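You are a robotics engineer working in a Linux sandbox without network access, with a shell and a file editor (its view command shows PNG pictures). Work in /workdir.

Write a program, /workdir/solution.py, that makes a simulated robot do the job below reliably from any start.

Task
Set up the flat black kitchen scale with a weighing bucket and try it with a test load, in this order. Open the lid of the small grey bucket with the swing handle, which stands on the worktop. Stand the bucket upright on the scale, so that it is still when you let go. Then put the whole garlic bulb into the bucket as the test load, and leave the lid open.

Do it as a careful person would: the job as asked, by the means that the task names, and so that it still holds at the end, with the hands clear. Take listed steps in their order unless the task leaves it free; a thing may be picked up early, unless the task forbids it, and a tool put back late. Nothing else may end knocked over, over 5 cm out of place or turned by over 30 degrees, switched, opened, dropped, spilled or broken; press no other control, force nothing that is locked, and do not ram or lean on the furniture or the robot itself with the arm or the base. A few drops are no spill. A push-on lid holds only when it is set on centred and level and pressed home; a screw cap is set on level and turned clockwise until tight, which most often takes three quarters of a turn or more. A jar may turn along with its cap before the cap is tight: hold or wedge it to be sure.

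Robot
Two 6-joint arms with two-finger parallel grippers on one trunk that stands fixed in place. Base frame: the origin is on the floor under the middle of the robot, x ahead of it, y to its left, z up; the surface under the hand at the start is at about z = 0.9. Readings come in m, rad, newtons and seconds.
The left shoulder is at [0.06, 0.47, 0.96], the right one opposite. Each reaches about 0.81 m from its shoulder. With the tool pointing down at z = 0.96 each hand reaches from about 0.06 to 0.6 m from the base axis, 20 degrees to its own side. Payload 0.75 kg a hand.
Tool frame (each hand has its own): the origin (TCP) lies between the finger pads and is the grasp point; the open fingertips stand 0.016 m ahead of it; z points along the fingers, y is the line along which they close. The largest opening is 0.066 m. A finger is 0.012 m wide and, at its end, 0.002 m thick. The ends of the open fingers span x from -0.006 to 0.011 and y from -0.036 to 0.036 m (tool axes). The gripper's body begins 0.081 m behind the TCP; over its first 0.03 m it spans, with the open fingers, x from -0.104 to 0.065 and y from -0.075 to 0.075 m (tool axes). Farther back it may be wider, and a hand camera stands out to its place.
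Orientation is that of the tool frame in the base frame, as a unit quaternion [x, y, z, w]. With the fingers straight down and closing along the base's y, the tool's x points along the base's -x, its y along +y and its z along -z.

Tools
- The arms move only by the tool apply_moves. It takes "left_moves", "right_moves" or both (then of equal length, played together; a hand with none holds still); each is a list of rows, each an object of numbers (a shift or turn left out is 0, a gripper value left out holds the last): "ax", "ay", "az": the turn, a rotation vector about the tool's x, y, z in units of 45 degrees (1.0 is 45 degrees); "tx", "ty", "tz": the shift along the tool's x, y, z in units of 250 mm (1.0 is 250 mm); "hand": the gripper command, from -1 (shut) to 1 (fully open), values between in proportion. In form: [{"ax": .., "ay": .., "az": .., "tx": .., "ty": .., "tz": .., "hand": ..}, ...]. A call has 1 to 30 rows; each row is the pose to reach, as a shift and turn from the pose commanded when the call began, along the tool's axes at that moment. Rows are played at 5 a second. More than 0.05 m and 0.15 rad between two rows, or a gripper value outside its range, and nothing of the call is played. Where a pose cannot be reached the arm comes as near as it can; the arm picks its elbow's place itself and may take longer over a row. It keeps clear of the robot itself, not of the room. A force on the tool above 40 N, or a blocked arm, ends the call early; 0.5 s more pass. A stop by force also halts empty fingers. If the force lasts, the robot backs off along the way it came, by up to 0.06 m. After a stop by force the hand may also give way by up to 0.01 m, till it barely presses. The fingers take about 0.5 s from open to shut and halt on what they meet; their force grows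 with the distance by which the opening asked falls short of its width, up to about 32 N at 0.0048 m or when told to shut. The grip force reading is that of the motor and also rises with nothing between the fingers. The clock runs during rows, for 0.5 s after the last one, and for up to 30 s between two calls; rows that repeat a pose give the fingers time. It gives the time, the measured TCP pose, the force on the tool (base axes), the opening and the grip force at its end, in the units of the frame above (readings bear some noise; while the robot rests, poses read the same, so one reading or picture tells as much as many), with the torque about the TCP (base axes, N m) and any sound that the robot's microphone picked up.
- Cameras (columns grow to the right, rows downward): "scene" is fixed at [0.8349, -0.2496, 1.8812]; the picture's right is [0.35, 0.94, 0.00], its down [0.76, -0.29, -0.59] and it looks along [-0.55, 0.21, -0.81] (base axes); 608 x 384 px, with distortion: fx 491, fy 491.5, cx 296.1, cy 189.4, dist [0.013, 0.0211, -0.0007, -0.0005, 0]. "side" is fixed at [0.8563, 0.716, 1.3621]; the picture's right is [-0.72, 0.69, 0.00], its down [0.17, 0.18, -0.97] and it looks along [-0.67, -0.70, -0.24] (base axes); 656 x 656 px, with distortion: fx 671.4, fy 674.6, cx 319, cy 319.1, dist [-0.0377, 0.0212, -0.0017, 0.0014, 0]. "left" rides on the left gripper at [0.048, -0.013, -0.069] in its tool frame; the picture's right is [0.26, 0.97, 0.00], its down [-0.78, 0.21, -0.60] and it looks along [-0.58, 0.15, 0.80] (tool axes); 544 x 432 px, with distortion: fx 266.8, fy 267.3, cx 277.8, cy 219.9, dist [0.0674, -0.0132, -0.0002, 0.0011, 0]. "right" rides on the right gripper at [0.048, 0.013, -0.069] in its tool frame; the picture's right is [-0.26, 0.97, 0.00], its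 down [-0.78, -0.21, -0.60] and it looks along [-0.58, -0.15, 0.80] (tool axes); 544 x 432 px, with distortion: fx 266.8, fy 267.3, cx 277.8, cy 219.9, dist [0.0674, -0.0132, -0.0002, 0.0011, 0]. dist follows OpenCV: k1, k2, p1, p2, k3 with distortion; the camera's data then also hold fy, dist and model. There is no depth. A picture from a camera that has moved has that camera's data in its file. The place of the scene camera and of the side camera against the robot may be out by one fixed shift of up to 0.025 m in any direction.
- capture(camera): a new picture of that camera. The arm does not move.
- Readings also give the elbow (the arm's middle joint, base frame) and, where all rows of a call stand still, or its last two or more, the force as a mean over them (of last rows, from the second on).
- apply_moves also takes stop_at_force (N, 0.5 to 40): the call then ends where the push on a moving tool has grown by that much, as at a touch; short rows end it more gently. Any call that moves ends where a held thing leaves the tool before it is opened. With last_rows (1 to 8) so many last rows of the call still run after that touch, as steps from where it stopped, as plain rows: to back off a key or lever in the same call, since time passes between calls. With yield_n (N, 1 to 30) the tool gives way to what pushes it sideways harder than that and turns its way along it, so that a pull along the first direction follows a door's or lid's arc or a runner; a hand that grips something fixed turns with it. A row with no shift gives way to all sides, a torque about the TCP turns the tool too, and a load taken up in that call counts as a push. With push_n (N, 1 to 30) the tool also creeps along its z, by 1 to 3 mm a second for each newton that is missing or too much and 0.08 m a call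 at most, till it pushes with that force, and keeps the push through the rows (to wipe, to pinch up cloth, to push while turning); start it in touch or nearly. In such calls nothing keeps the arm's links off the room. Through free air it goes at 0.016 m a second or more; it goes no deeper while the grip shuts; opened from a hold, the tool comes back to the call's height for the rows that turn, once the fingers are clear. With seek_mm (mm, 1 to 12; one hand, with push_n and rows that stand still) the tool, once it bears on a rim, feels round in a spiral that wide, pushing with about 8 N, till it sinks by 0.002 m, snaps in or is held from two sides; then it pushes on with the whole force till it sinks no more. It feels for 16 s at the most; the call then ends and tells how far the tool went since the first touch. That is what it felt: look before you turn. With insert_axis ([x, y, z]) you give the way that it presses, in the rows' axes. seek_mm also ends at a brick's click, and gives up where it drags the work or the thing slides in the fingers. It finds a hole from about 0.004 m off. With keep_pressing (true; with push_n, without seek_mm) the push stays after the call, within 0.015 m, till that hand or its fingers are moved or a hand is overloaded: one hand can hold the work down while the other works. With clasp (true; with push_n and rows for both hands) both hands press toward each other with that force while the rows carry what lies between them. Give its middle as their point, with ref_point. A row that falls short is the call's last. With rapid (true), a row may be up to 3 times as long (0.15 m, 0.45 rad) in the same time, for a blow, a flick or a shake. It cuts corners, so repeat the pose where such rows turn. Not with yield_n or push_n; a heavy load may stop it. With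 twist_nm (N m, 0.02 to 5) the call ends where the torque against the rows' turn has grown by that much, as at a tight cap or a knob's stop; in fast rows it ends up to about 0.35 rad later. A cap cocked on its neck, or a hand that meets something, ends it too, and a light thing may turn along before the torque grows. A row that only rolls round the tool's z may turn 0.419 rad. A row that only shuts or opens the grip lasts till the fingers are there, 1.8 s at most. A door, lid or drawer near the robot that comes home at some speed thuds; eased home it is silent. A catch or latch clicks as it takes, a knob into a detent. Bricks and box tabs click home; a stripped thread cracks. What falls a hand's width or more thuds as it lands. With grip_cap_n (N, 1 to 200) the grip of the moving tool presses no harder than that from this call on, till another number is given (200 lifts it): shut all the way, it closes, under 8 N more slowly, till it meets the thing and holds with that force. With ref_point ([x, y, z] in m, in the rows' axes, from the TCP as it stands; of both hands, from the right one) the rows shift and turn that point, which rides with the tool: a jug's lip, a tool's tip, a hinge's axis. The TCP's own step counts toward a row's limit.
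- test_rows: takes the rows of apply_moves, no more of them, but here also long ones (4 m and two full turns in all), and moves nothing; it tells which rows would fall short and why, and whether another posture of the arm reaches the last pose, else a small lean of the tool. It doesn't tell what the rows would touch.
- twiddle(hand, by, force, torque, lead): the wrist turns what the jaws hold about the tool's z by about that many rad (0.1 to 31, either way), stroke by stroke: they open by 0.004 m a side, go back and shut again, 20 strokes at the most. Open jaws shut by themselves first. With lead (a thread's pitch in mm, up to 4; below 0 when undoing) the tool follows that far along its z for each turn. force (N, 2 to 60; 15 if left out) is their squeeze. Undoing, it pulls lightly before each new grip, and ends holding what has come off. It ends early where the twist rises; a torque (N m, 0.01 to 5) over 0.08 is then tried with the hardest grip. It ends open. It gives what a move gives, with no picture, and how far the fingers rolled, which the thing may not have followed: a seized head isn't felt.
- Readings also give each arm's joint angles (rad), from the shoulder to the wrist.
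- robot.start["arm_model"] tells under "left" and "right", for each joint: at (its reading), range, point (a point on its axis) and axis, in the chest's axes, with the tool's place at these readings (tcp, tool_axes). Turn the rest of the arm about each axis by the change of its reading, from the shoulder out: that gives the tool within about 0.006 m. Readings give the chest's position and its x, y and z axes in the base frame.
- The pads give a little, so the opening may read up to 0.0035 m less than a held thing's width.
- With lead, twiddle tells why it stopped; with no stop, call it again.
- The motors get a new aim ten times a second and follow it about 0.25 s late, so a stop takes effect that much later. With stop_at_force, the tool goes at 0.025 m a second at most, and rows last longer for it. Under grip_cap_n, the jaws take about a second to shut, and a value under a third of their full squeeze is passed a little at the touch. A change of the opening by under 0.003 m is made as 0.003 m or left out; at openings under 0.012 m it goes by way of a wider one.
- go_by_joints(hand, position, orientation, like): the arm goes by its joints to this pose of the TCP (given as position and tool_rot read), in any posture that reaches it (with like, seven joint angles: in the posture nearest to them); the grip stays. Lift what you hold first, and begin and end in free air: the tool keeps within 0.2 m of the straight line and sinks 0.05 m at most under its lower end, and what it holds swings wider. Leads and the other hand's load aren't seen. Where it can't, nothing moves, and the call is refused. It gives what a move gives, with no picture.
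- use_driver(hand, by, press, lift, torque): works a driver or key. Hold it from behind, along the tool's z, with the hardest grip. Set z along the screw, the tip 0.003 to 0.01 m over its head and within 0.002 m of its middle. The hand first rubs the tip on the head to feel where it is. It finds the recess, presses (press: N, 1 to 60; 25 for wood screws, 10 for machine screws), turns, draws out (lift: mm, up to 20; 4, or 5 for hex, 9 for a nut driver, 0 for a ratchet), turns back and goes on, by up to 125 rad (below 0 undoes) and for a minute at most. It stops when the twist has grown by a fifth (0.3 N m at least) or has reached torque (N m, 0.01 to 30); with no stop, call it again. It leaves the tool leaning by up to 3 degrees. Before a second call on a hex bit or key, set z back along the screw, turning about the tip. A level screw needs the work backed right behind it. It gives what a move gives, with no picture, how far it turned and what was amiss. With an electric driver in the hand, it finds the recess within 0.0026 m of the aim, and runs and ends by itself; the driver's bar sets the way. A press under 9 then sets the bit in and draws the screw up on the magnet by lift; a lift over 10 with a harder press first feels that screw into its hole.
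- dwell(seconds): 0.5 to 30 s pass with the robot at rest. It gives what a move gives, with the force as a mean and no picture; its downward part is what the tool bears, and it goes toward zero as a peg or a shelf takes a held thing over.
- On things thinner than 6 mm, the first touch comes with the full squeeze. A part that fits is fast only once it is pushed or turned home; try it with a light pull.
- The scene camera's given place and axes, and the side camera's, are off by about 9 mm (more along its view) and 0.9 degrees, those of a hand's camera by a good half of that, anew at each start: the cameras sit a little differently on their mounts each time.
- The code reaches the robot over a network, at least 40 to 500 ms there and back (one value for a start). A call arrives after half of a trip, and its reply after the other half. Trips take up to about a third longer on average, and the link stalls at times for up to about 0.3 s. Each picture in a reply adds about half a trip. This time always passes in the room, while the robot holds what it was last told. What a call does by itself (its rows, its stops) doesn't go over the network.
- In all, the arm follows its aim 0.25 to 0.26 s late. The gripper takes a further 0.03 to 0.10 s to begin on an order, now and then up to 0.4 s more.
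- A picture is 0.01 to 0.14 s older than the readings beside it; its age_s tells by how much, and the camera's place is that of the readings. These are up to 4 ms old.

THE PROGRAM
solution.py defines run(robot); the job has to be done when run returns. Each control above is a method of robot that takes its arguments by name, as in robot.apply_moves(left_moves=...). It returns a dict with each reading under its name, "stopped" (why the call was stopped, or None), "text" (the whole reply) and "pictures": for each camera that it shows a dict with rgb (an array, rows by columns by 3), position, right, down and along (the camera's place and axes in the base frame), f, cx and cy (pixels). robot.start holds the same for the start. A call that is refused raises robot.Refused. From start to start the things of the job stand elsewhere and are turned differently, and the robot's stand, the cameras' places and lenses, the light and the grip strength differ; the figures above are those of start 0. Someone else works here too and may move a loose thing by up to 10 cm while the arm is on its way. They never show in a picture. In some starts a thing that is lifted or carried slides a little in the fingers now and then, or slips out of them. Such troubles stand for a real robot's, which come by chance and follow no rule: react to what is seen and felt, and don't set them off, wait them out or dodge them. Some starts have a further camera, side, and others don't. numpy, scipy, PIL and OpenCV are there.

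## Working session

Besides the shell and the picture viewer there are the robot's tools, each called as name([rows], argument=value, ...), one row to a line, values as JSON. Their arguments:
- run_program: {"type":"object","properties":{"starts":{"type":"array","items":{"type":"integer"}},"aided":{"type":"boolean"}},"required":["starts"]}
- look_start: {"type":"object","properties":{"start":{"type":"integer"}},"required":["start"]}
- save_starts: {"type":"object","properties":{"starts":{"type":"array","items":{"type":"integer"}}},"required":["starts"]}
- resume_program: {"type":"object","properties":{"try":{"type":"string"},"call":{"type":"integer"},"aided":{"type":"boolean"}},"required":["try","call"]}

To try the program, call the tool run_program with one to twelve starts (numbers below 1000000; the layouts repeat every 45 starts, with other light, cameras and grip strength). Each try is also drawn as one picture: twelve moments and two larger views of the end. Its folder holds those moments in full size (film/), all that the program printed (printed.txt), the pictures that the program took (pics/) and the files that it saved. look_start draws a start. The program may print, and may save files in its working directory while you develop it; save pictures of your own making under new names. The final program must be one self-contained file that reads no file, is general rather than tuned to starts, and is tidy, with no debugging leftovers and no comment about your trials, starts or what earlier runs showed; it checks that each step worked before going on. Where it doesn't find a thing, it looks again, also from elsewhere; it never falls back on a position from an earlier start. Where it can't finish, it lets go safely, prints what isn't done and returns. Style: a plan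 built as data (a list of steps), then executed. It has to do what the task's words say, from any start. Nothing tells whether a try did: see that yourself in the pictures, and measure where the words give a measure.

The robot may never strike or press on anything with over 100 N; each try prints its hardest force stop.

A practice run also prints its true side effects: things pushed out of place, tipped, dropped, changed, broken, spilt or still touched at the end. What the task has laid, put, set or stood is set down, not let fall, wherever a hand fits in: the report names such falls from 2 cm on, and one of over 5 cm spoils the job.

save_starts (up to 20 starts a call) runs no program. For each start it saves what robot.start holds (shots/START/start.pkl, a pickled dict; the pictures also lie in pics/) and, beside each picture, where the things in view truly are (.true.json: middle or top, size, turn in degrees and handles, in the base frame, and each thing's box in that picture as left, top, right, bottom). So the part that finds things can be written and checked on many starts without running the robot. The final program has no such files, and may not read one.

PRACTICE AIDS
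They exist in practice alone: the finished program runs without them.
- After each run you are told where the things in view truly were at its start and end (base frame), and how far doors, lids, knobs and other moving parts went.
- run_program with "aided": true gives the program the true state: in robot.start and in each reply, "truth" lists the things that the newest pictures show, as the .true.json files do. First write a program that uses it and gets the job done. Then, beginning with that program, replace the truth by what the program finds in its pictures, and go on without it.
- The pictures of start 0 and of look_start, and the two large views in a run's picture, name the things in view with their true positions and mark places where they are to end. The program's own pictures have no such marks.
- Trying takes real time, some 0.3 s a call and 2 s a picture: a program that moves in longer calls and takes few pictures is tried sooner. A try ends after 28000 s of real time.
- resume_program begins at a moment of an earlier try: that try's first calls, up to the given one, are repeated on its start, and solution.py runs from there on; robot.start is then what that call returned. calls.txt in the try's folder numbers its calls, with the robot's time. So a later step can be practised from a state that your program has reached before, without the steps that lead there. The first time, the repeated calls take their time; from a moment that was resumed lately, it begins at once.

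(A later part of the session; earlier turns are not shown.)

```bash
cd /workdir && cat src/f_scene.py src/g_moves.py
```

```text
# ---------------------------------------------------------------- finding and following the things

WITHIN_REACH = ((0.22, -0.45), (0.82, 0.75))
GOOD_FIT = 0.48
NUDGED = [0.012, 0.012, 0.0005, 0.002, 0.002, 0.12]
ROUGHLY = [0.02, 0.02, 0.0005, 0.002, 0.002, 0.2]
LEANING = [0.012, 0.012, 0.008, 0.07, 0.07, 0.1]


class Thing:
    """shapes: its shape in each of its states; middle: the height to look at; facing: its likely
    heading, which settles it where both ends look alike. No key: to be found."""

    def __init__(self, name, shapes, middle, facing=None):
        self.name, self.shapes, self.middle, self.facing = name, shapes, middle, facing
        self.state, self.key, self.pose = next(iter(shapes)), None, None

    @property
    def centre(self):
        return carry(self.pose, [0, 0, self.middle])


def bucket_boxes(W, lid, handle):
    """The bucket as obstacles: body, handle and lid."""
    return [Box((-0.083, -0.07, 0), (0.083, 0.07, RIM), W, 0.04),
            Box((-0.094, -0.006, 0), (0.094, 0.006, 0.104), W @ handle_frame(handle)),
            Box((-0.084, -0.071, 0.16), (0.084, 0.075, LID_TOP), W @ lid_frame(lid), 0.04)]


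class Scene:
    """What is known of the things, and the looks that keep it up to date. site: where the scale was
    first found; shunned: where the bucket last was, while it is looked for."""

    def __init__(self, rig):
        self.rig, self.survey, self.rng = rig, rig.survey, np.random.default_rng(0)
        states = product((SHUT, AJAR, RAISED), (BACK, FRONT))
        self.bucket = Thing("bucket", {state: bucket_shape(*state) for state in states}, 0.11)
        self.scale = Thing("scale", {None: SCALE}, PAN, facing=0.0)
        self.garlic, self.site, self.shunned = None, None, []
        self.stations = {hand: [] for hand in HANDS}

    def room(self):
        """The worktop, the robot's post and, around the scale's first place, the back row, trays and tap."""
        boxes = [Box((-1, -2, 0), (2, 2, WORKTOP)), Box((-1, -0.1, 0), (-0.06, 0.1, 2))]
        if self.site is None:
            return boxes + [Box((0.6, -2, 0), (2, 2, 2))]
        at = shift(*self.site, 0)
        return boxes + [Box((0.21, -2, 0), (2, 2, 2), at), Box((-0.2, -2, 0), (2, -0.34, WORKTOP + 0.05), at),
                        Box((0.04, 0.46, 0), (2, 2, 1.35), at)]

    def low_things(self, garlic=True):
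        found = []
        if self.scale.pose is not None:
            found.append(Box((-0.127, -0.084, 0), (0.091, 0.084, PAN + 0.002), self.scale.pose))
        if garlic and self.garlic is not None:
            found.append(Balls(np.r_[self.garlic, 0.032]))
        return found

    def surroundings(self, garlic=True):
        """Obstacles but for the bucket and the arms."""
        return self.room() + self.low_things(garlic)

    def obstacles(self, arm):
        found = self.surroundings(garlic=not arm.load) + [Balls(self.rig.other(arm).balls())] + self.shunned
        if self.bucket.pose is not None:
            found += bucket_boxes(self.bucket.pose, *self.bucket.state)
        return found

    def park(self, arm):
        if not arm.parked:
            arm.swing(arm.home, self.obstacles(arm), grip=OPEN)

    def face(self, arm, target, far=0.3, avoid=(), anew=False):
        """Takes a hand's camera to where it looks down on target, past the other arm and what is to be
        avoided; anew: in a posture unlike its earlier ones."""
        R = Rotation.from_quat(self.rng.normal(size=(6000, 4))).as_matrix()
        mount = self.survey.mount[arm.hand]
        ray = mount[:3, :3] @ unit([0, -0.33, 1])
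        R = R[((R @ ray)[:, 2] < -0.42) & ((R @ ray)[:, 2] > -0.95)]
        ranges = far * self.rng.uniform(0.9, 1.1 + self.rng.random(len(R)) ** 4)[:, None]
        eyes = target - ranges * (R @ ray)
        q = arm.joints(frame(R, eyes - R @ mount[:3, 3]), 1)
        sight = balls_at(np.linspace(eyes, target, 6, axis=1)[:, :-1], np.linspace(0.01, 0.05, 5))
        hiding = [*avoid, Balls(self.rig.other(arm).balls())]
        if self.bucket.pose is not None and norm((target - self.bucket.centre)[:2]) > 0.08:
            hiding += bucket_boxes(self.bucket.pose, *self.bucket.state)
        obstacles = self.obstacles(arm) + list(avoid)
        low = Box((0.25, -2, 0), (2, 2, min(target[2] + far / 5, WORKTOP + LID_TOP)))
        fine = (slack(q, arm.bend + 0.1) > 0.15) & (clearance(arm.balls(q, OPEN), obstacles + [low]) > 0.035)
        cost = 0.25 * np.abs(q - arm.goal).max(1) + 8 * ranges[:, 0] - 60 * np.minimum(clearance(sight, hiding), 0)
        cost += 3 * np.maximum(1 - q[:, 2], 0)
        if anew and self.stations[arm.hand]:
            cost -= np.minimum(cdist(q, self.stations[arm.hand]).min(1), 2)
        for goal in q[fine][np.argsort(cost[fine])[:8]]:
            if arm.route(goal, obstacles) is not None:
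                arm.swing(goal, obstacles, grip=OPEN)
                self.stations[arm.hand].append(goal)
                return self.rig.shoot(arm.hand)
        raise Trouble("the " + arm.hand + " arm finds no place to look from")

    def nearest_arm(self, target):
        return min(self.rig.arms.values(), key=lambda arm: norm(target - SHOULDER[arm.hand]))

    def look_at(self, target, far):
        """A shot of a place by the nearer hand, with the other one parked."""
        arm = self.nearest_arm(target)
        self.park(self.rig.other(arm))
        return self.face(arm, target, far)

    def view(self, shot, target=None, warmth=False):
        """The shot's picture without what the fingers, the arms and the bucket hide of target."""
        view, into = View(shot.picture, warmth), inv(self.survey.eye(shot))
        if shot.camera in HANDS:
            for finger in both_fingers(np.vstack([FINGER, FINGER_ROOT]), shot.width):
                view.cover(carry(inv(self.survey.mount[shot.camera]), finger))
        depth = np.inf if target is None else carry(into, target)[2]
        for centre, radius in zip(carry(into, shot.balls[:, :3]), shot.balls[:, 3]):
            if centre[2] < depth + 0.05:
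                view.cover_ball(centre, radius)
        if target is not None and self.bucket.key is not None and target[2] < WORKTOP + 0.05:
            for part in self.bucket.shapes[self.bucket.state].parts:
                part = carry(into @ self.bucket.pose, part)
                if part[:, 2].min() > 0.01 and norm(part, axis=1).min() < norm(carry(into, target)) + 0.1:
                    view.cover(part)
        return view

    def beyond_scale(self, places):
        """How far outside the scale's top some places lie, seen from above."""
        return (np.abs(carry(inv(self.scale.pose), places)[..., :2] + [0.018, 0]) - [0.109, 0.084]).max(-1)

    def support(self, thing, T, sigma):
        """The pose and its uncertainty for a thing near T that rests on what is under it."""
        z = WORKTOP
        if thing is self.bucket and self.scale.pose is not None:
            beyond = self.beyond_scale(T[:3, 3])
            if beyond < -0.03:
                z, sigma = WORKTOP + PAN, np.maximum(sigma, [0, 0, 0.003, 0.02, 0.02, 0])
            elif beyond < 0.06:
                z, sigma = WORKTOP + PAN / 2, np.maximum(sigma, LEANING)
        return standing(*T[:2, 3], heading(T[:3, 0]), z), sigma

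    def expect(self, thing, T, sigma=NUDGED):
        """Starts a new estimate for a thing that has been moved to about T."""
        thing.pose, sigma = self.support(thing, T, sigma)
        thing.key = self.survey.add_place(thing.pose, sigma)

    def watch(self, thing, shot, states=None):
        """Fits a thing near where it is held to be, in the best of some states. Tells whether it is
        there, or None where too little of it is in view."""
        view, eye = self.view(shot, thing.centre), self.survey.eye(shot)
        held = self.survey.belief(shot, thing.key)
        fits = {state: search(view, thing.shapes[state], held) for state in states or [thing.state]}
        state = max(fits, key=lambda state: fits[state].score - 0.006 * fits[state].strain)
        fit = fits[state]
        free = search(view, thing.shapes[state], self.survey.guess(shot, *self.support(thing, thing.pose, ROUGHLY)))
        moved = free.count > 60 and free.quality > fit.quality + 0.05 and apart(free.T, fit.T) > 0.006
        if moved:
            fit = free
        if fit.count < (25 if fit.quality > 0.8 else 40):
            return None
        if fit.quality < GOOD_FIT:
            return False
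        if moved:
            self.expect(thing, eye @ fit.T)
        self.survey.note(shot, thing.key, fit)
        thing.state = state
        thing.pose = self.survey.eye(shot) @ fit.T if shot.camera in HANDS else self.survey.place(thing.key)
        thing.facing = heading(thing.pose[:3, 0])
        return True

    def confirm(self, thing, arm, states=None):
        """Sees a thing from where the hand is, else from two other places."""
        for again in range(3):
            shot = self.face(arm, thing.centre, anew=again > 1) if again else self.rig.shoot(arm.hand)
            if self.watch(thing, shot, states):
                return not again
        thing.key = None
        raise Trouble("the " + thing.name + " is not where it was")

    def glance(self, thing):
        """Looks for a thing at or near its place with the cameras as they stand. False if it is gone."""
        cameras = [hand for hand, arm in self.rig.arms.items() if arm.engaged is None and not (arm.parked or arm.load)]
        shots, seen, middle = [], [], thing.centre[:2]
        for camera in cameras + self.rig.fixed:
            shots.append(self.rig.shoot(camera))
            seen.append(self.watch(thing, shots[-1]))
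            if seen[-1]:
                return True
        if False not in seen:
            return True
        thing.key = None
        return any(self.catch_sight(thing, shot, middle, 0.12, [thing.state]) for shot in shots)

    def catch_sight(self, thing, shot, middle, within, states):
        """Whether a shot shows a lost thing within some distance of a place."""
        last = thing.pose
        for _, T, _ in self.hunt(thing, shot, around(middle, within), states)[:1]:
            self.expect(thing, T, ROUGHLY)
            if self.watch(thing, shot, states):
                return True
        thing.key, thing.pose = None, last
        return False

    def looks_shut(self, shot):
        """Whether a look at the bucket's front shows no dark slit between rim and lid where it would show."""
        view, into = self.view(shot, self.bucket.centre), inv(self.survey.eye(shot)) @ self.bucket.pose
        heights = np.arange(0.148, 0.176, 0.0005)
        px = view.pixels(carry(into, block(np.linspace(-0.05, 0.05, 21), [0.069], heights))).reshape(21, -1, 2)
        tones = view.soft[view.cell(px)][view.usable(px).all(1)]
        dark = (tones < np.percentile(tones, 60, axis=1, keepdims=True) - 0.5).sum(1) * 0.0005
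        _, ahead, above = inv(into)[:3, 3] - [0, 0.07, RIM]
        return above < 0.55 * ahead and len(dark) > 3 and np.median(dark) < 0.005 - 0.0055 * above / ahead

    def hunt(self, thing, shot, area, states):
        """Guesses (score, pose, state) at a thing's place within an area."""
        view, eye, guesses = self.view(shot), self.survey.eye(shot), []
        for state in states:
            for T in sweep(view, eye, thing.shapes[state], area, WORKTOP):
                belief = self.survey.guess(shot, *self.support(thing, eye @ T, ROUGHLY))
                fit = Fit(view, thing.shapes[state], belief[0], belief)
                turned = 0 if thing.facing is None else 1 - np.cos(heading((eye @ fit.T)[:3, 0]) - thing.facing)
                guesses.append((fit.score - 0.04 * turned, eye @ fit.T, state))
        return sorted(guesses, key=lambda guess: -guess[0])

    def overviews(self):
        """Sets of shots to search in: the fixed cameras', then the hands' from place to place."""
        yield [self.rig.shoot(camera) for camera in self.rig.fixed]
        for y in (-0.1, 0.35, 0.15, -0.3, 0.55):
            target = np.array([0.48, y, WORKTOP + 0.1])
            arm = self.nearest_arm(target)
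            self.park(self.rig.other(arm))
            yield [self.face(arm, target, 0.35, anew=True), self.rig.shoot(self.rig.fixed[0])]

    def spot(self, thing, shots, states, areas):
        """Takes the likeliest places that some shots show as a thing's place, one after the other."""
        tried = []
        for area in areas:
            guesses, most = [guess for shot in shots for guess in self.hunt(thing, shot, area, states)], len(tried) + 2
            for score, T, state in sorted(guesses, key=lambda guess: -guess[0]):
                if score > 0.33 and len(tried) < most and all(norm(T[:3, 3] - p) > 0.08 for p in tried):
                    tried.append(T[:3, 3])
                    thing.pose, thing.state = self.support(thing, T, ROUGHLY)[0], state
                    yield

    def find(self, thing, states):
        """Finds a thing around its last place or anywhere within reach, and makes sure of it from near by."""
        thing.key, last, state = None, thing.pose, thing.state
        areas = [WITHIN_REACH] if last is None else [around(last[:2, 3], 0.13), WITHIN_REACH]
        self.shunned = bucket_boxes(last, *state) if thing is self.bucket and last is not None else []
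        try:
            for shots in self.overviews():
                for _ in self.spot(thing, shots, states, areas):
                    if self.catch_sight(thing, self.look_at(thing.centre, 0.34), thing.centre[:2], 0.07, states):
                        return
            raise Trouble("the " + thing.name + " can't be seen")
        except Trouble:
            thing.pose, thing.state = last, state
            raise
        finally:
            self.shunned = []

    def calibrate(self, arm, looks=4):
        """Looks at the bucket in unlike postures, which tells how far the arm is off its readings."""
        self.park(self.rig.other(arm))
        seen, missed = [], 0
        while sum(shot.camera == arm.hand and key != self.scale.key for shot, key, *_ in self.survey.sights) < looks:
            shot = self.face(arm, self.bucket.centre, anew=True)
            if self.watch(self.bucket, shot):
                seen.append((shot, self.bucket.key))
            elif missed:
                self.bucket.key = None
                raise Trouble("the bucket is not where it was")
            else:
                missed += 1
        for shot, key in seen:
            if key == self.bucket.key:
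                self.survey.forget(shot, key)
                self.watch(self.bucket, shot)

    def garlic_spots(self, shot, area, target=None):
        """Guesses (score, place) at the garlic's place within an area."""
        places = grid(area, 0.004)
        places = np.c_[places, np.full(len(places), WORKTOP + BULB_HEIGHT)]
        places[self.beyond_scale(places) < 0, 2] += PAN
        scores = warm_spots(self.view(shot, target, True), self.survey.eye(shot), places, BULB_RADIUS)
        guesses = []
        while len(guesses) < 3 and scores.max() > 0.1:
            guesses.append((scores.max(), places[scores.argmax()]))
            scores[norm(places - guesses[-1][1], axis=1) < 0.06] = 0
        return guesses

    def watch_garlic(self, shot, near, within):
        """Fits the garlic within some distance of a place. Tells whether it is there."""
        into = inv(self.survey.eye(shot))
        size = shot.picture["f"] * BULB_RADIUS / norm(carry(into, near))
        shot = shot._replace(picture=shrunk(shot.picture, min(1, 13 / size)))
        view, loose = self.view(shot, near, True), spread_of(0.015, 0.015, 0.003, 0.002, 0.002, 0.002)
        for _, place in self.garlic_spots(shot, around(near[:2], within), near):
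            starts = [into @ shift(*xy, place[2]) for xy in grid(around(place[:2], 0.025), 0.01)]
            fit = max((Fit(view, GARLIC, T, (T, loose), (3, 2, 1.5), 0.008) for T in starts), key=lambda fit: fit.score)
            if fit.quality > (GOOD_FIT if within > 0.05 else 0.42):
                self.garlic = np.r_[(inv(into) @ fit.T)[:2, 3], place[2]]
                return True
        return False

    def pale_patch(self, shot):
        """How much paler than the floor around it a patch as wide as the garlic shows in the bucket."""
        view, floor = self.view(shot), grid(((-0.07, -0.06), (0.07, 0.06)), 0.003)
        into = inv(self.survey.eye(shot)) @ self.bucket.pose
        px = view.pixels(carry(into, np.c_[floor, np.full(len(floor), BULB_HEIGHT + 0.008)]))
        tones = np.log(cv2.GaussianBlur(view.rgb[..., 1:].mean(2), (0, 0), 1.5) + 5)[view.cell(px)]
        shown, contrasts = view.usable(px), [0.0]
        for radii in cdist(grid(((-0.036, -0.026), (0.036, 0.026)), 0.004), floor):
            disc, around = radii < 0.017, shown & (radii > 0.025) & (radii < 0.031)
            if shown[disc].mean() > 0.7 and around.sum() > 20:
                contrasts.append(np.median(tones[disc & shown]) - np.median(tones[around]))
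        return max(contrasts)

    def find_garlic(self):
        """Looks for the garlic on the worktop. Tells whether it is found."""
        self.garlic = None
        for shots in self.overviews():
            guesses = [guess for shot in shots for guess in self.garlic_spots(shot, WITHIN_REACH)]
            for _, place in sorted(guesses, key=lambda guess: -guess[0])[:3]:
                if norm((place - self.bucket.centre)[:2]) > 0.08 and place[0] < self.site[0] + 0.25:
                    if self.watch_garlic(self.look_at(place, 0.25), place, 0.12):
                        return True
        return False


# ---------------------------------------------------------------- the ways to do each move

class Moves:
    """Ways to do one move: for each its tool poses in the thing's frame, from the pose to look from on,
    and a cost. width: the fingers' opening on the way."""

    def __init__(self, ways, width):
        paths, costs = zip(*ways)
        self.paths, self.costs, self.width = np.array(paths), np.array(costs), width


def at_tip(point, R, side=0.0):
    """The tool frame with a fingertip at point; side: that tip's place along the tool's y."""
    return frame(R, point - R @ [0.0036, side, 0.0155])


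def handle_swings():
    """The shut fingers reach under one of the handle's arms and take it over the lid."""
    for side, skew, tilt, roll in product((-1, 1), (-15, 0, 15, 30, 42), (45, 60, 72), (0, 90, 180, 270)):
        R = tool((90 + side * (90 + skew)) * DEG, tilt * DEG, roll * DEG)
        arc = [at_tip(carry(handle_frame(a * DEG), [side * 0.076, 0, 0.086]), R) for a in np.linspace(122, -60, 12)]
        yield ([backed(arc[0], 0.11, 0.03), backed(arc[0], 0.045), *arc, backed(arc[-1], 0.05, 0.04)],
               0.003 * abs(skew - 5) + 0.003 * abs(tilt - 60))


def lid_pries():
    """The nearly shut fingers go between the tab and the handle's crossbar."""
    for skew, roll in product(range(-32, 33, 8), (-1, 1)):
        R = tool((skew - 90) * DEG, 85 * DEG, roll * 90 * DEG)
        T = at_tip([0, 0.072 + 0.004 * abs(np.sin(skew * DEG)), 0.154], R, 0.003 * np.sign(R[2, 1]))
        yield [backed(T, 0.09, 0.035), backed(T, 0.05, 0.003), backed(T, 0.022), T], 0.005 * abs(skew)


def lid_lifts():
    """The lower of the open fingers goes under the tab and takes the lid past upright."""
    for skew, roll in product(range(-45, 46, 9), (-1, 1)):
        R = tool((skew - 90) * DEG, 80 * DEG, roll * 90 * DEG)
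        tips = [[0, 0.068, 0.162], *(carry(lid_frame(a * DEG), [0, 0.067 - 0.017 * min(1, a / 90), 0.16])
                                     for a in np.linspace(6, 100, 14)), [0, -0.03, 0.295]]
        arc = [at_tip(tip, R, -OPEN / 2 * np.sign(R[2, 1])) for tip in tips]
        yield [backed(arc[0], 0.09, 0.01), backed(arc[0], 0.025), *arc, backed(arc[-1], 0.04)], 0.003 * abs(skew)


def handle_pinches(angle):
    """The fingers take the hanging handle from above and below, by an arm or by the crossbar."""
    holds = [(side * HANDLE_SIDE, 0.074, 90 + side * (90 - skew), skew) for side in (-1, 1) for skew in (-12, 10, 32)]
    holds += [(x, HANDLE_LENGTH, 90 + skew, skew) for x, skew in ((-0.03, -40), (0, -20), (0, 0), (0, 20), (0.03, 40))]
    for (x, z, azimuth, skew), tilt, roll in product(holds, (72, 80, 88), (-1, 1)):
        T = frame(tool(np.sign(angle) * azimuth * DEG, tilt * DEG, roll * 90 * DEG),
                  carry(handle_frame(angle), [x, 0, z]) + [0, 0, 0.002]) @ shift(-0.003, 0, -0.002)
        yield [backed(T, 0.1, 0.04), backed(T, 0.04), T], 0.001 * abs(skew) + 0.005 * abs(tilt - 84)


def lid_pinches():
    """The fingers take the raised lid by its faces, over the bucket's middle, with the camera above it."""
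    for slant, face in product((-22, 0, 22, 44, 60, 68, 75), (-1, 1)):
        along, normal = np.array([face * np.sin(slant * DEG), -np.cos(slant * DEG), 0]), np.array([0, 0, face])
        T = lid_frame(RAISED) @ frame(np.column_stack([np.cross(normal, along), normal, along]),
                                      [-0.013 * along[0] ** 5, 0.045 + 0.005 * along[0] ** 4, 0.1656])
        yield [backed(T, 0.12 + 0.03 * abs(along[0])), backed(T, 0.06 + 0.04 * abs(along[0])), T], 0.0008 * abs(slant)


def bulb_grasps():
    for azimuth, tilt, roll in product(range(0, 360, 20), (10, 22, 34, 46), (0, 180)):
        T = frame(tool(azimuth * DEG, tilt * DEG, roll * DEG), [0, 0, 0.003])
        yield [backed(T, 0.11), backed(T, 0.05), T, backed(T, 0, 0.08)], 0.003 * abs(tilt - 22)


def bulb_drops():
    """The fingers go as deep into the mouth as the gripper's body lets them."""
    for azimuth, tilt, roll, z in product(range(0, 360, 20), range(12, 73, 12), (0, 180), np.arange(0.12, 0.225, 0.013)):
        R, past = tool(azimuth * DEG, tilt * DEG, roll * DEG), np.interp(z, (0.16, 0.21), (1, -0.3))
        T = frame(R, [0.018 * past * R[0, 2], 0.012 * past * R[1, 2] + 0.005, z])
        yield [backed(T, 0.03, 0.25 - z), backed(T, 0, 0.228 - z), T], 3 * (z - 0.12)


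def peeks():
    """The hand's camera looks down into the open bucket."""
    for azimuth, tilt, z, short in product(range(0, 360, 20), range(25, 66, 10), (0.27, 0.3, 0.33), (0, 0.025, 0.05)):
        R = tool(azimuth * DEG, tilt * DEG, np.pi)
        eye = np.array([0, 0, z]) - short * rz(azimuth * DEG)[:, 0]
        yield [frame(R, eye - R @ [0.048, 0, -0.069])], 3 * short + 0.003 * abs(tilt - 35)


SWINGS, PRIES, LIFTS = Moves(handle_swings(), 0), Moves(lid_pries(), 0.006), Moves(lid_lifts(), OPEN)
HANDLE_PINCHES = {angle: Moves(handle_pinches(angle), 0.036) for angle in (BACK, FRONT)}
LID_PINCHES, GRASPS, DROPS = Moves(lid_pinches(), 0.044), Moves(bulb_grasps(), OPEN), Moves(bulb_drops(), OPEN)
PEEKS = Moves(peeks(), OPEN)

Way = namedtuple("Way", "merit spare arm q index")
AMPLE, ENOUGH, SCANT = 0.35, 0.14, 0.03


def postures(arms, paths, laden=False):
    """For each arm and bend of its wrist: the joint readings along paths, and the least slack on each.
    laden: the arm bears the bucket, which raises its friction."""
    for arm, bent in product(arms, (1, -1)):
        q = arm.joints(paths, bent)
        jumps = np.abs(np.diff(q, axis=-2)).max((-1, -2), initial=0)
        yield arm, q, np.minimum(np.minimum(slack(q, arm.bend + 0.28 * laden).min(-1), 1.1 - jumps), AMPLE)


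def reach(arms, moves, places):
    """For each of some places of the thing, the merit of the best way by the joints' slack alone."""
    paths = moves.paths[:, np.linspace(0, moves.paths.shape[1] - 1, 6).round().astype(int)]
    return np.max([(spare - moves.costs).max(-1) for _, _, spare in postures(arms, places[:, None, None] @ paths)], 0)


def choose(arms, paths, costs, width, obstacles, touched=(), touching=slice(None), laden=False, start=None):
    """The best way along one of some paths, or None. The arm keeps off the obstacles; all but its
    fingers keep off the touched ones, at the poses picked by touching. start: the joint readings that
    it is to keep near to."""
    best = None
    for arm, q, spare in postures(arms, paths, laden):
        near, weight = (arm.goal, 0.01) if start is None else (start, 0.03)
        merit = spare - costs - weight * np.abs(q[:, 0] - near).max(1)
        able = np.flatnonzero(spare > SCANT)
        able = able[np.argsort(-merit[able])[:1500]]
        if len(able):
            balls = arm.balls(q[able], width)
            gap = np.minimum(clearance(balls[:, :, FINGERS:], obstacles).min(1) - 0.004,
                             clearance(balls[:, :, :FINGERS], obstacles).min(1) + 0.002)
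            gap = np.minimum(gap, clearance(balls[:, touching, FINGERS:], touched).min(1))
            merit = np.where(gap > 0.004, merit[able] - 8 * np.maximum(0.02 - gap, 0), -np.inf)
            i = able[merit.argmax()]
            if merit.max() > (best.merit if best else -np.inf):
                best = Way(merit.max(), spare[i], arm, q[i], i)
    return best


def turns(A, B):
    return wrap(heading(B[:, :3, 0]) - heading(A[:3, 0]))


def slides(A, B, n=11, curved=False):
    """Poses of an upright thing that goes from A to each of B, at B's height. curved: the way along x
    is mostly made first, which keeps it off the scale's button."""
    t = np.linspace(0, 1, n)
    yaw = heading(A[:3, 0]) + turns(A, B)[:, None] * t
    left = np.c_[(1 - t) ** (1 + curved), 1 - t, 0 * t]
    return frame(rz(yaw), B[:, None, :3, 3] + (A[:3, 3] - B[:, None, :3, 3]) * left)


def drag_costs(A, B, holds):
    """For each place B and each hold: the length of the drag, and how far the friction under the
    bucket would twist its handle in the fingers."""
    (dx, dy, _), spin = (B[:, :3, 3] - A[:3, 3]).T[..., None, None], 0.05 * turns(A, B)[:, None, None]
    x, y, _ = np.moveaxis(slides(A, B)[..., :3, :3] @ holds[:, :3, 3].T, 2, 0)
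    length = np.hypot(np.hypot(dx, dy), spin)
    return (0.5 * length + 40 * np.maximum(np.abs(0.05 * spin - x * dy + y * dx) - 0.06 * length, 0)).mean(1)
```

```bash
cd /workdir && cat src/h_job.py
```

```text
# ---------------------------------------------------------------- choosing how

YAWS = np.arange(0, 360, 15) * DEG
LIFT = shift(0, 0, 0.025)


class Planner:
    """Picks arms, holds and places for the things as the scene now has them."""

    def __init__(self, scene):
        self.scene, self.bucket, self.scale = scene, scene.bucket, scene.scale
        self.arms = list(scene.rig.arms.values())

    def way_to(self, moves):
        W = self.bucket.pose
        return choose(self.arms, W @ moves.paths, moves.costs, moves.width, self.scene.surroundings(),
                      bucket_boxes(W, *self.bucket.state))

    def way_to_grasp(self, W):
        obstacles = self.scene.surroundings(garlic=False) + bucket_boxes(W, *self.bucket.state)
        return choose(self.arms, shift(*self.scene.garlic) @ GRASPS.paths, GRASPS.costs, OPEN, obstacles)

    def way_to_drop(self, W, grasp):
        rim = carry(W, ring(0.078, 0.065, 0.036, RIM - 0.005, 2))
        rim = balls_at(np.linspace(rim, np.roll(rim, 1, 0), 8), 0.006)
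        obstacles = self.scene.room() + bucket_boxes(W, RAISED, self.bucket.state[1])[1:] + [Balls(rim)]
        return choose([grasp.arm], W @ DROPS.paths, DROPS.costs, OPEN, obstacles, start=grasp.q[-1])

    def free_places(self):
        """Poses for the bucket on the free stretch between the scale and the trays."""
        spots = self.scene.site + grid(((-0.13, -0.265), (0.07, -0.165)), 0.033)
        feet = balls_at(np.c_[spots, np.full(len(spots), WORKTOP)][:, None], FOOT_RADIUS)
        gaps = clearance(feet, self.scene.low_things())
        spots = spots[gaps >= min(0.025, gaps.max())]
        return standing(spots[:, :1], spots[:, 1:], YAWS, WORKTOP).reshape(-1, 4, 4)

    def pan_places(self):
        """Poses for the bucket on the scale, and for each how hard it is to put the garlic in."""
        places, costs = standing(*self.scale.pose[:2, 3], YAWS, WORKTOP + PAN), np.zeros((len(YAWS), 1))
        for i, place in enumerate([] if self.scene.garlic is None else places):
            grasp = self.way_to_grasp(place)
            drop = grasp and self.way_to_drop(place, grasp)
            costs[i] = -0.3 * (grasp.merit + drop.merit) if drop else 1.0
        return places, costs - costs.min()

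    def carry_reach(self, places):
        """For each place of the bucket, how well one hand can take it from there to the scale."""
        (pan, costs), merits = self.pan_places(), []
        starts, ends = slice(len(places)), slice(len(places), None)
        lifted = LIFT @ np.concatenate([shift(0, 0, PAN) @ places, pan])
        for _, q, spare in postures(self.arms, lifted[:, None, None] @ LID_PINCHES.paths, laden=True):
            far = np.abs(q[starts, None, :, -1] - q[ends, :, -1]).max(-1) > 2
            merits.append((np.minimum(spare[starts, None], spare[ends]) - far - costs - LID_PINCHES.costs).max((1, 2)))
        return np.max(merits, 0)

    def way_to_slide(self, moves, places, costs, lifted=False):
        """The best way to take the bucket by one of some holds to one of some places, and that place."""
        W, hold = self.bucket.pose, moves.paths[:, -1]
        start = np.broadcast_to(W @ moves.paths, (len(places), *moves.paths.shape))
        moved = LIFT @ slides(W, places, curved=True) if lifted else slides(W, places)
        paths = np.concatenate([start, moved[:, None] @ hold[:, None], places[:, None, None] @ moves.paths[:, :0:-1]], 2)
        way = choose(self.arms, paths.reshape(-1, *paths.shape[2:]), (costs + moves.costs).ravel(), moves.width,
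                     self.scene.surroundings(), bucket_boxes(W, *self.bucket.state)[:2 if lifted else 3], slice(3),
                     lifted)
        if way is None:
            return None, None
        return way._replace(index=way.index % len(hold)), places[way.index // len(hold)]

    def way_to_carry(self):
        return self.way_to_slide(LID_PINCHES, *self.pan_places(), lifted=True)

    def way_to_drag(self, moves, openings):
        """A drag to where the moves still needed to open the lid, and then the carry, are within reach."""
        places = self.free_places()
        merits = self.carry_reach(places)
        if openings:
            merits = np.min([reach(self.arms, move, places) for move in openings], 0) + 0.15 * np.maximum(merits, 0)
        costs = 3 * (AMPLE - merits)[:, None] + drag_costs(self.bucket.pose, places, moves.paths[:, -1])
        return self.way_to_slide(moves, places, costs)


# ---------------------------------------------------------------- the job

class Job:
    def __init__(self, robot):
        self.rig = Rig(robot)
        self.scene = Scene(self.rig)
        self.planner = Planner(self.scene)
        self.bucket, self.scale, self.arms = self.scene.bucket, self.scene.scale, self.planner.arms
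        self.states = [self.bucket.state]
        self.calibrated = self.loaded = self.checked = False
        self.drags = self.slides = 0

    # -- what is done

    def located(self):
        return self.calibrated and None not in (self.bucket.key, self.scale.key)

    def lid_raised(self):
        return self.bucket.state[0] == RAISED

    def lid_free(self):
        return self.bucket.state[0] != SHUT

    def handle_ready(self):
        return self.lid_free() or self.bucket.state[1] == FRONT

    def openings(self):
        """The moves that the lid still needs."""
        steps = (SWINGS, self.handle_ready), (PRIES, self.lid_free), (LIFTS, self.lid_raised)
        return [moves for moves, done in steps if not done()]

    def tab_in_reach(self):
        least = -0.1 if self.drags > 1 or self.handle_ready() else ENOUGH
        return all(way and way.merit > least for way in map(self.planner.way_to, self.openings()))

    def lid_in_reach(self):
        if self.on_scale():
            return True
        way = self.planner.way_to_carry()[0]
        return way is not None and way.merit > (0.05, 0.0, -0.2)[min(self.drags, 2)]

    def on_scale(self):
        off = carry(inv(self.scale.pose), self.bucket.pose[:3, 3]) - [0, 0, PAN]
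        return norm(off[:2]) < 0.02 and abs(off[2]) < 0.008 and lean(self.bucket.pose) < 4 * DEG

    # -- looking

    def locate(self):
        scene = self.scene
        if self.bucket.pose is None:
            next(scene.spot(self.bucket, next(scene.overviews()), self.states, [WITHIN_REACH]), None)
        if self.bucket.key is None:
            scene.find(self.bucket, self.states)
            self.states = [self.bucket.state]
        if self.scale.key is None:
            scene.find(self.scale, [None])
        if not self.calibrated:
            scene.site = self.scale.pose[:2, 3]
            for arm in self.arms[::-1]:
                scene.calibrate(arm)
            shot = scene.look_at(self.scale.centre, 0.3)
            if not scene.watch(self.scale, shot):
                scene.confirm(self.scale, self.rig.arms[shot.camera])
            scene.site = self.scale.pose[:2, 3]
            for camera in self.rig.fixed:
                shot = self.rig.shoot(camera)
                for thing in self.bucket, self.scale:
                    scene.watch(thing, shot)
            self.calibrated = True
            scene.find_garlic()

    def look_again(self, arm):
        """Sees where and in what state a move has left the bucket."""
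        raised = any(lid == RAISED for lid, _ in self.states)
        self.scene.face(arm, self.bucket.centre + [0, 0, 0.04 * raised], 0.3 + 0.04 * raised)
        self.scene.confirm(self.bucket, arm, self.states)
        self.states = [self.bucket.state]

    def upset(self, lids=None, handles=None):
        """Notes that the next move may shift the bucket, and in what states it may leave it."""
        lid, handle = self.bucket.state
        self.states = list(product(lids or [lid], handles or [handle]))
        self.scene.expect(self.bucket, self.bucket.pose)

    def approach(self, moves, way):
        """Takes a hand to a way's second pose, looking at the bucket first. Gives the arm and the poses."""
        if way is None:
            raise Trouble("no arm reaches there")
        arm, planned = way.arm, self.bucket.pose
        self.scene.park(self.rig.other(arm))
        arm.swing(way.q[0], self.scene.obstacles(arm), grip=OPEN)
        looked_about = not self.scene.confirm(self.bucket, arm)
        if apart(planned, self.bucket.pose) > 0.025:
            raise Trouble("the bucket has been moved")
        if looked_about:
            arm.swing(way.q[0], self.scene.obstacles(arm), grip=OPEN)
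        if moves is LIFTS:
            self.check_catch(arm)
        path = self.bucket.pose @ moves.paths[way.index]
        arm.grip(moves.width)
        arm.engaged = moves.width
        arm.glide(path[1], pace=0.02)
        arm.settle(path[1])
        return arm, path

    def check_catch(self, arm):
        shut = self.scene.looks_shut(self.rig.shoot(arm.hand))
        self.bucket.state = SHUT if shut else AJAR, self.bucket.state[1]
        if shut:
            raise Trouble("the lid's catch still holds")

    # -- the lid

    def drag_bucket(self):
        moves = HANDLE_PINCHES[self.bucket.state[1]]
        way, place = self.planner.way_to_drag(moves, self.openings())
        if way and self.drags in (0, 1) and apart(place, self.bucket.pose) < 0.02:
            self.drags = 2
            return
        arm, path = self.approach(moves, way)
        _, leave, hold = moves.paths[way.index]
        self.drags += 1
        arm.glide(path[2], pace=0.01)
        arm.pinch(200, 0.005, 0.02, "handle")
        try:
            arm.glide(*slides(self.bucket.pose, place[None])[0] @ hold, pace=0.012, rest=1)
        finally:
            self.scene.expect(self.bucket, arm.pose @ inv(hold), ROUGHLY)
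        arm.grip(moves.width)
        arm.glide(place @ leave, pace=0.015)
        self.look_again(arm)

    def swing_handle(self):
        arm, path = self.approach(SWINGS, self.planner.way_to(SWINGS))
        self.upset(handles=(BACK, FRONT))
        arm.glide(path[2], pace=0.012)
        arm.glide(*path[3:], pace=0.012)
        self.bucket.state = SHUT, FRONT
        self.look_again(arm)

    def pry_lid(self):
        arm, path = self.approach(PRIES, self.planner.way_to(PRIES))
        arm.glide(path[2], pace=0.01)
        arm.settle(path[2])
        self.upset(lids=(SHUT, AJAR))
        arm.glide(path[3], pace=0.008)
        for width in (0.017, 0.02, 0.023, 0.026):
            arm.glide(backed(path[3], 0, max(0, width - 0.018) / 2), grip=width, rest=2, grip_cap_n=200)
        arm.grip(PRIES.width)
        arm.glide(path[2], path[1], pace=0.01)
        arm.glide(path[0], grip=OPEN, rest=1)
        if self.scene.confirm(self.bucket, arm, self.states):
            self.check_catch(arm)

    def raise_lid(self):
        arm, path = self.approach(LIFTS, self.planner.way_to(LIFTS))
        self.upset(lids=(SHUT, AJAR, RAISED))
        arm.glide(*path[2:-2], pace=0.008, rest=1)
        arm.glide(*path[-2:], pace=0.015)
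        self.bucket.state, self.drags = self.states[-1], 0
        self.look_again(arm)

    # -- the bucket onto the scale

    def carry_bucket(self):
        way, place = self.planner.way_to_carry()
        arm, path = self.approach(LID_PINCHES, way)
        scene, watcher, start = self.scene, self.rig.other(arm), self.bucket.pose
        scene.face(watcher, carry(0.6 * place + 0.4 * start, [0, 0, 0.07]), 0.42, [Balls(arm.balls(way.q, OPEN))])
        if not self.scale_under(place):
            raise Trouble("the scale is not where it was")
        arm.glide(path[2], pace=0.012)
        arm.pinch(200, 0.006, 0.02, "lid")
        self.hold, self.unladen_trim = LID_PINCHES.paths[way.index, 2], arm.trim
        try:
            self.persist(self.hover, arm, LIFT @ place)
            if not self.scale_under(place):
                if self.scale.key is None:
                    raise Trouble("the scale is not where it was")
                place = standing(*self.scale.pose[:2, 3], heading(place[:3, 0]), WORKTOP + PAN)
                self.persist(self.hover, arm, LIFT @ place)
            self.persist(self.set_down, arm, place)
        except Trouble:
            with suppress(Trouble):
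                self.persist(self.hover, arm, shift(0, 0, (arm.pose @ inv(self.hold) - start)[2, 3]) @ start)
            self.persist(self.set_down, arm, scene.support(self.bucket, arm.pose @ inv(self.hold), ROUGHLY)[0])
            raise
        finally:
            scene.expect(self.bucket, arm.pose @ inv(self.hold), ROUGHLY)
        arm.grip(0.022)
        arm.grip(LID_PINCHES.width)
        arm.glide(backed(place @ self.hold, 0.1), pace=0.015, rest=1)
        scene.confirm(self.bucket, watcher)

    @staticmethod
    def persist(move, arm, place):
        """Makes a move with the held bucket, and takes it up again after a stop."""
        for left in (2, 1, 0):
            if arm.width < 0.006:
                raise Trouble("the lid has slipped from the fingers")
            try:
                return move(arm, place)
            except Stop:
                if not left:
                    raise

    def scale_under(self, place):
        """Whether the middle of the scale's pan is still at a place."""
        return self.scene.glance(self.scale) and norm((self.scale.pose - place)[:2, 3]) < 0.008

    def hover(self, arm, place):
        """Takes the held bucket to a pose in short stretches, making up for how it hangs. Where the lid
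        slides far in the fingers before the bucket is over the scale, it has to be taken anew."""
        hold, width, start = self.hold, arm.width, arm.pose @ inv(self.hold)
        way = slides(start, place[None], int(apart(start, place) / 0.05) + 2, curved=True)[0]
        for k in range(len(way)):
            arm.glide(*way[max(k - 1, 0):k + 1] @ self.hold, pace=0.012 if k else 0.008, rest=1)
            arm.settle(way[k] @ self.hold, 0.006, tries=1)
            over = self.see_hold(arm) and self.scene.beyond_scale(self.bucket.pose[:3, 3]) < 0.01
            slid = norm((self.hold - hold)[:3, 3]) > 0.018 or arm.width < width - 0.002
            if slid and not over and (self.slides < 3 or k < 2):
                self.slides += 1
                raise Trouble("the lid has slid in the fingers")

    def set_down(self, arm, place):
        """Lowers the held bucket till it stands, and takes off the lead that made up for its weight."""
        arm.glide(backed(place @ self.hold, 0, 0.012), pace=0.006)
        arm.settle(backed(place @ self.hold, 0, 0.012), 0.002)
        self.see_hold(arm)
        arm.glide(place @ self.hold, pace=0.005)
        arm.trim = self.unladen_trim
        arm.glide(backed(place @ self.hold, 0, -0.003), pace=0.005, rest=3)

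    def see_hold(self, arm):
        """Sees how the bucket hangs in the fingers, with the other hand or else a fixed camera, if it can."""
        hold, survey = self.hold, self.rig.survey
        into = np.block([[hold[:3, :3], np.cross(hold[:3, 3], hold[:3, :3].T).T], [np.zeros((3, 3)), hold[:3, :3]]])
        self.bucket.pose = arm.pose @ inv(hold)
        for camera in [self.rig.other(arm).hand] + self.rig.fixed:
            shot = self.rig.shoot(camera)
            mean, cov = survey.guess(shot, arm.pose, [0.008, 0.003, 0.008, 0.06, 0.07, 0.06])
            fit = search(self.scene.view(shot, self.bucket.centre), self.bucket.shapes[self.bucket.state],
                         (mean @ inv(hold), into @ cov @ into.T))
            if fit.count > 80 and fit.quality > GOOD_FIT:
                self.bucket.pose = survey.eye(shot) @ fit.T
                self.hold = inv(self.bucket.pose) @ arm.pose
                return True
        return False

    # -- the garlic

    def garlic_inside(self):
        way = self.planner.way_to(PEEKS)
        if way is None:
            return False
        self.scene.park(self.rig.other(way.arm))
        way.arm.swing(way.q[0], self.scene.obstacles(way.arm), grip=OPEN)
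        return self.scene.pale_patch(self.rig.shoot(way.arm.hand)) > 0.45

    def find_garlic(self):
        if not self.scene.find_garlic():
            self.loaded = self.garlic_inside()
            if not self.loaded:
                raise Trouble("the garlic can't be seen")

    def load_garlic(self):
        scene = self.scene
        grasp, planned = self.planner.way_to_grasp(self.bucket.pose), scene.garlic
        drop = grasp and self.planner.way_to_drop(self.bucket.pose, grasp)
        if not drop:
            raise Trouble("no arm reaches both the garlic and the bucket")
        arm = grasp.arm
        scene.park(self.rig.other(arm))
        arm.swing(grasp.q[0], scene.obstacles(arm), grip=OPEN)
        for _ in range(2):
            if not scene.watch_garlic(self.rig.shoot(arm.hand), planned, 0.04):
                scene.garlic = None
                raise Trouble("the garlic is not where it was")
            path, arm.engaged = shift(*scene.garlic) @ GRASPS.paths[grasp.index], OPEN
            arm.glide(path[1], pace=0.02)
            arm.settle(path[1])
        scene.garlic = None
        arm.glide(path[2], pace=0.008)
        arm.pinch(12, 0.035, 0.063, "garlic")
        arm.load = BULB_RADIUS + 0.006
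        try:
            self.take_garlic_over(arm, path[3], drop)
        except Trouble:
            if arm.width > 0.035:
                arm.swing(grasp.q[3], scene.obstacles(arm), pace=0.025)
                arm.glide(path[2], pace=0.008, rest=1)
            raise
        finally:
            arm.load, arm.engaged = 0.0, OPEN
        arm.grip(OPEN)
        self.loaded = True
        arm.glide(*self.bucket.pose @ DROPS.paths[drop.index, 1::-1], pace=0.01)

    def take_garlic_over(self, arm, lifted, drop):
        arm.glide(lifted, pace=0.015)
        arm.swing(drop.q[0], self.scene.obstacles(arm), pace=0.025)
        planned, key = self.bucket.pose, self.bucket.key
        if self.scene.glance(self.bucket) and apart(planned, self.bucket.pose) > 0.02:
            raise Trouble("the bucket has been moved")
        self.bucket.pose, self.bucket.key = planned, key
        path = planned @ DROPS.paths[drop.index]
        arm.glide(path[1], pace=0.01)
        arm.settle(path[1], 0.002)
        arm.glide(path[2], pace=0.008, rest=1)
        if arm.width < 0.035:
            raise Trouble("the garlic has slipped from the fingers")

    def check_result(self):
        scene = self.scene
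        shows = self.garlic_inside()
        if not shows and scene.find_garlic():
            self.loaded = False
            raise Trouble("the garlic lies outside the bucket")
        arm = scene.nearest_arm(self.bucket.centre)
        scene.park(self.rig.other(arm))
        self.upset(lids=[RAISED] if shows else [SHUT, RAISED])
        self.look_again(arm)
        scene.glance(self.scale)
        scene.park(arm)
        self.checked = self.located() and self.lid_raised() and self.on_scale()

    def step_back(self):
        """Lets go after a trouble, and has the bucket looked for anew, in any state."""
        for arm in self.arms:
            with suppress(Trouble):
                arm.withdraw()
        if self.calibrated:
            self.bucket.key = None
            self.states = [(SHUT, FRONT), (RAISED, FRONT), (AJAR, FRONT) if self.lid_free() else (SHUT, BACK)]


Step = namedtuple("Step", "what done do tries")
PLAN = [
    Step("find the things", Job.located, Job.locate, 24),
    Step("turn the lid's tab toward a hand", Job.tab_in_reach, Job.drag_bucket, 9),
    Step("swing the handle under the tab", Job.handle_ready, Job.swing_handle, 5),
    Step("spring the lid's catch", Job.lid_free, Job.pry_lid, 9),
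    Step("open the lid", Job.lid_raised, Job.raise_lid, 10),
    Step("turn the lid toward a hand that reaches the scale", Job.lid_in_reach, Job.drag_bucket, 10),
    Step("stand the bucket on the scale", Job.on_scale, Job.carry_bucket, 10),
    Step("find the garlic", lambda job: job.loaded or job.scene.garlic is not None, Job.find_garlic, 7),
    Step("put the garlic into the bucket", lambda job: job.loaded, Job.load_garlic, 7),
    Step("check the result and clear the hands", lambda job: job.checked, Job.check_result, 4),
]


def run(robot):
    job, tries = Job(robot), Counter()
    while True:
        step = next((step for step in PLAN if not step.done(job)), None)
        if step is None or tries[step] == step.tries:
            break
        tries[step] += 1
        print(step.what)
        try:
            step.do(job)
        except (Trouble, robot.Refused) as trouble:
            print("  " + str(trouble))
            job.step_back()
    if step:
        for arm in job.arms:
            with suppress(Trouble):
                job.scene.park(arm)
        print("Not done: " + "; ".join(step.what for step in PLAN[PLAN.index(step):]))
```

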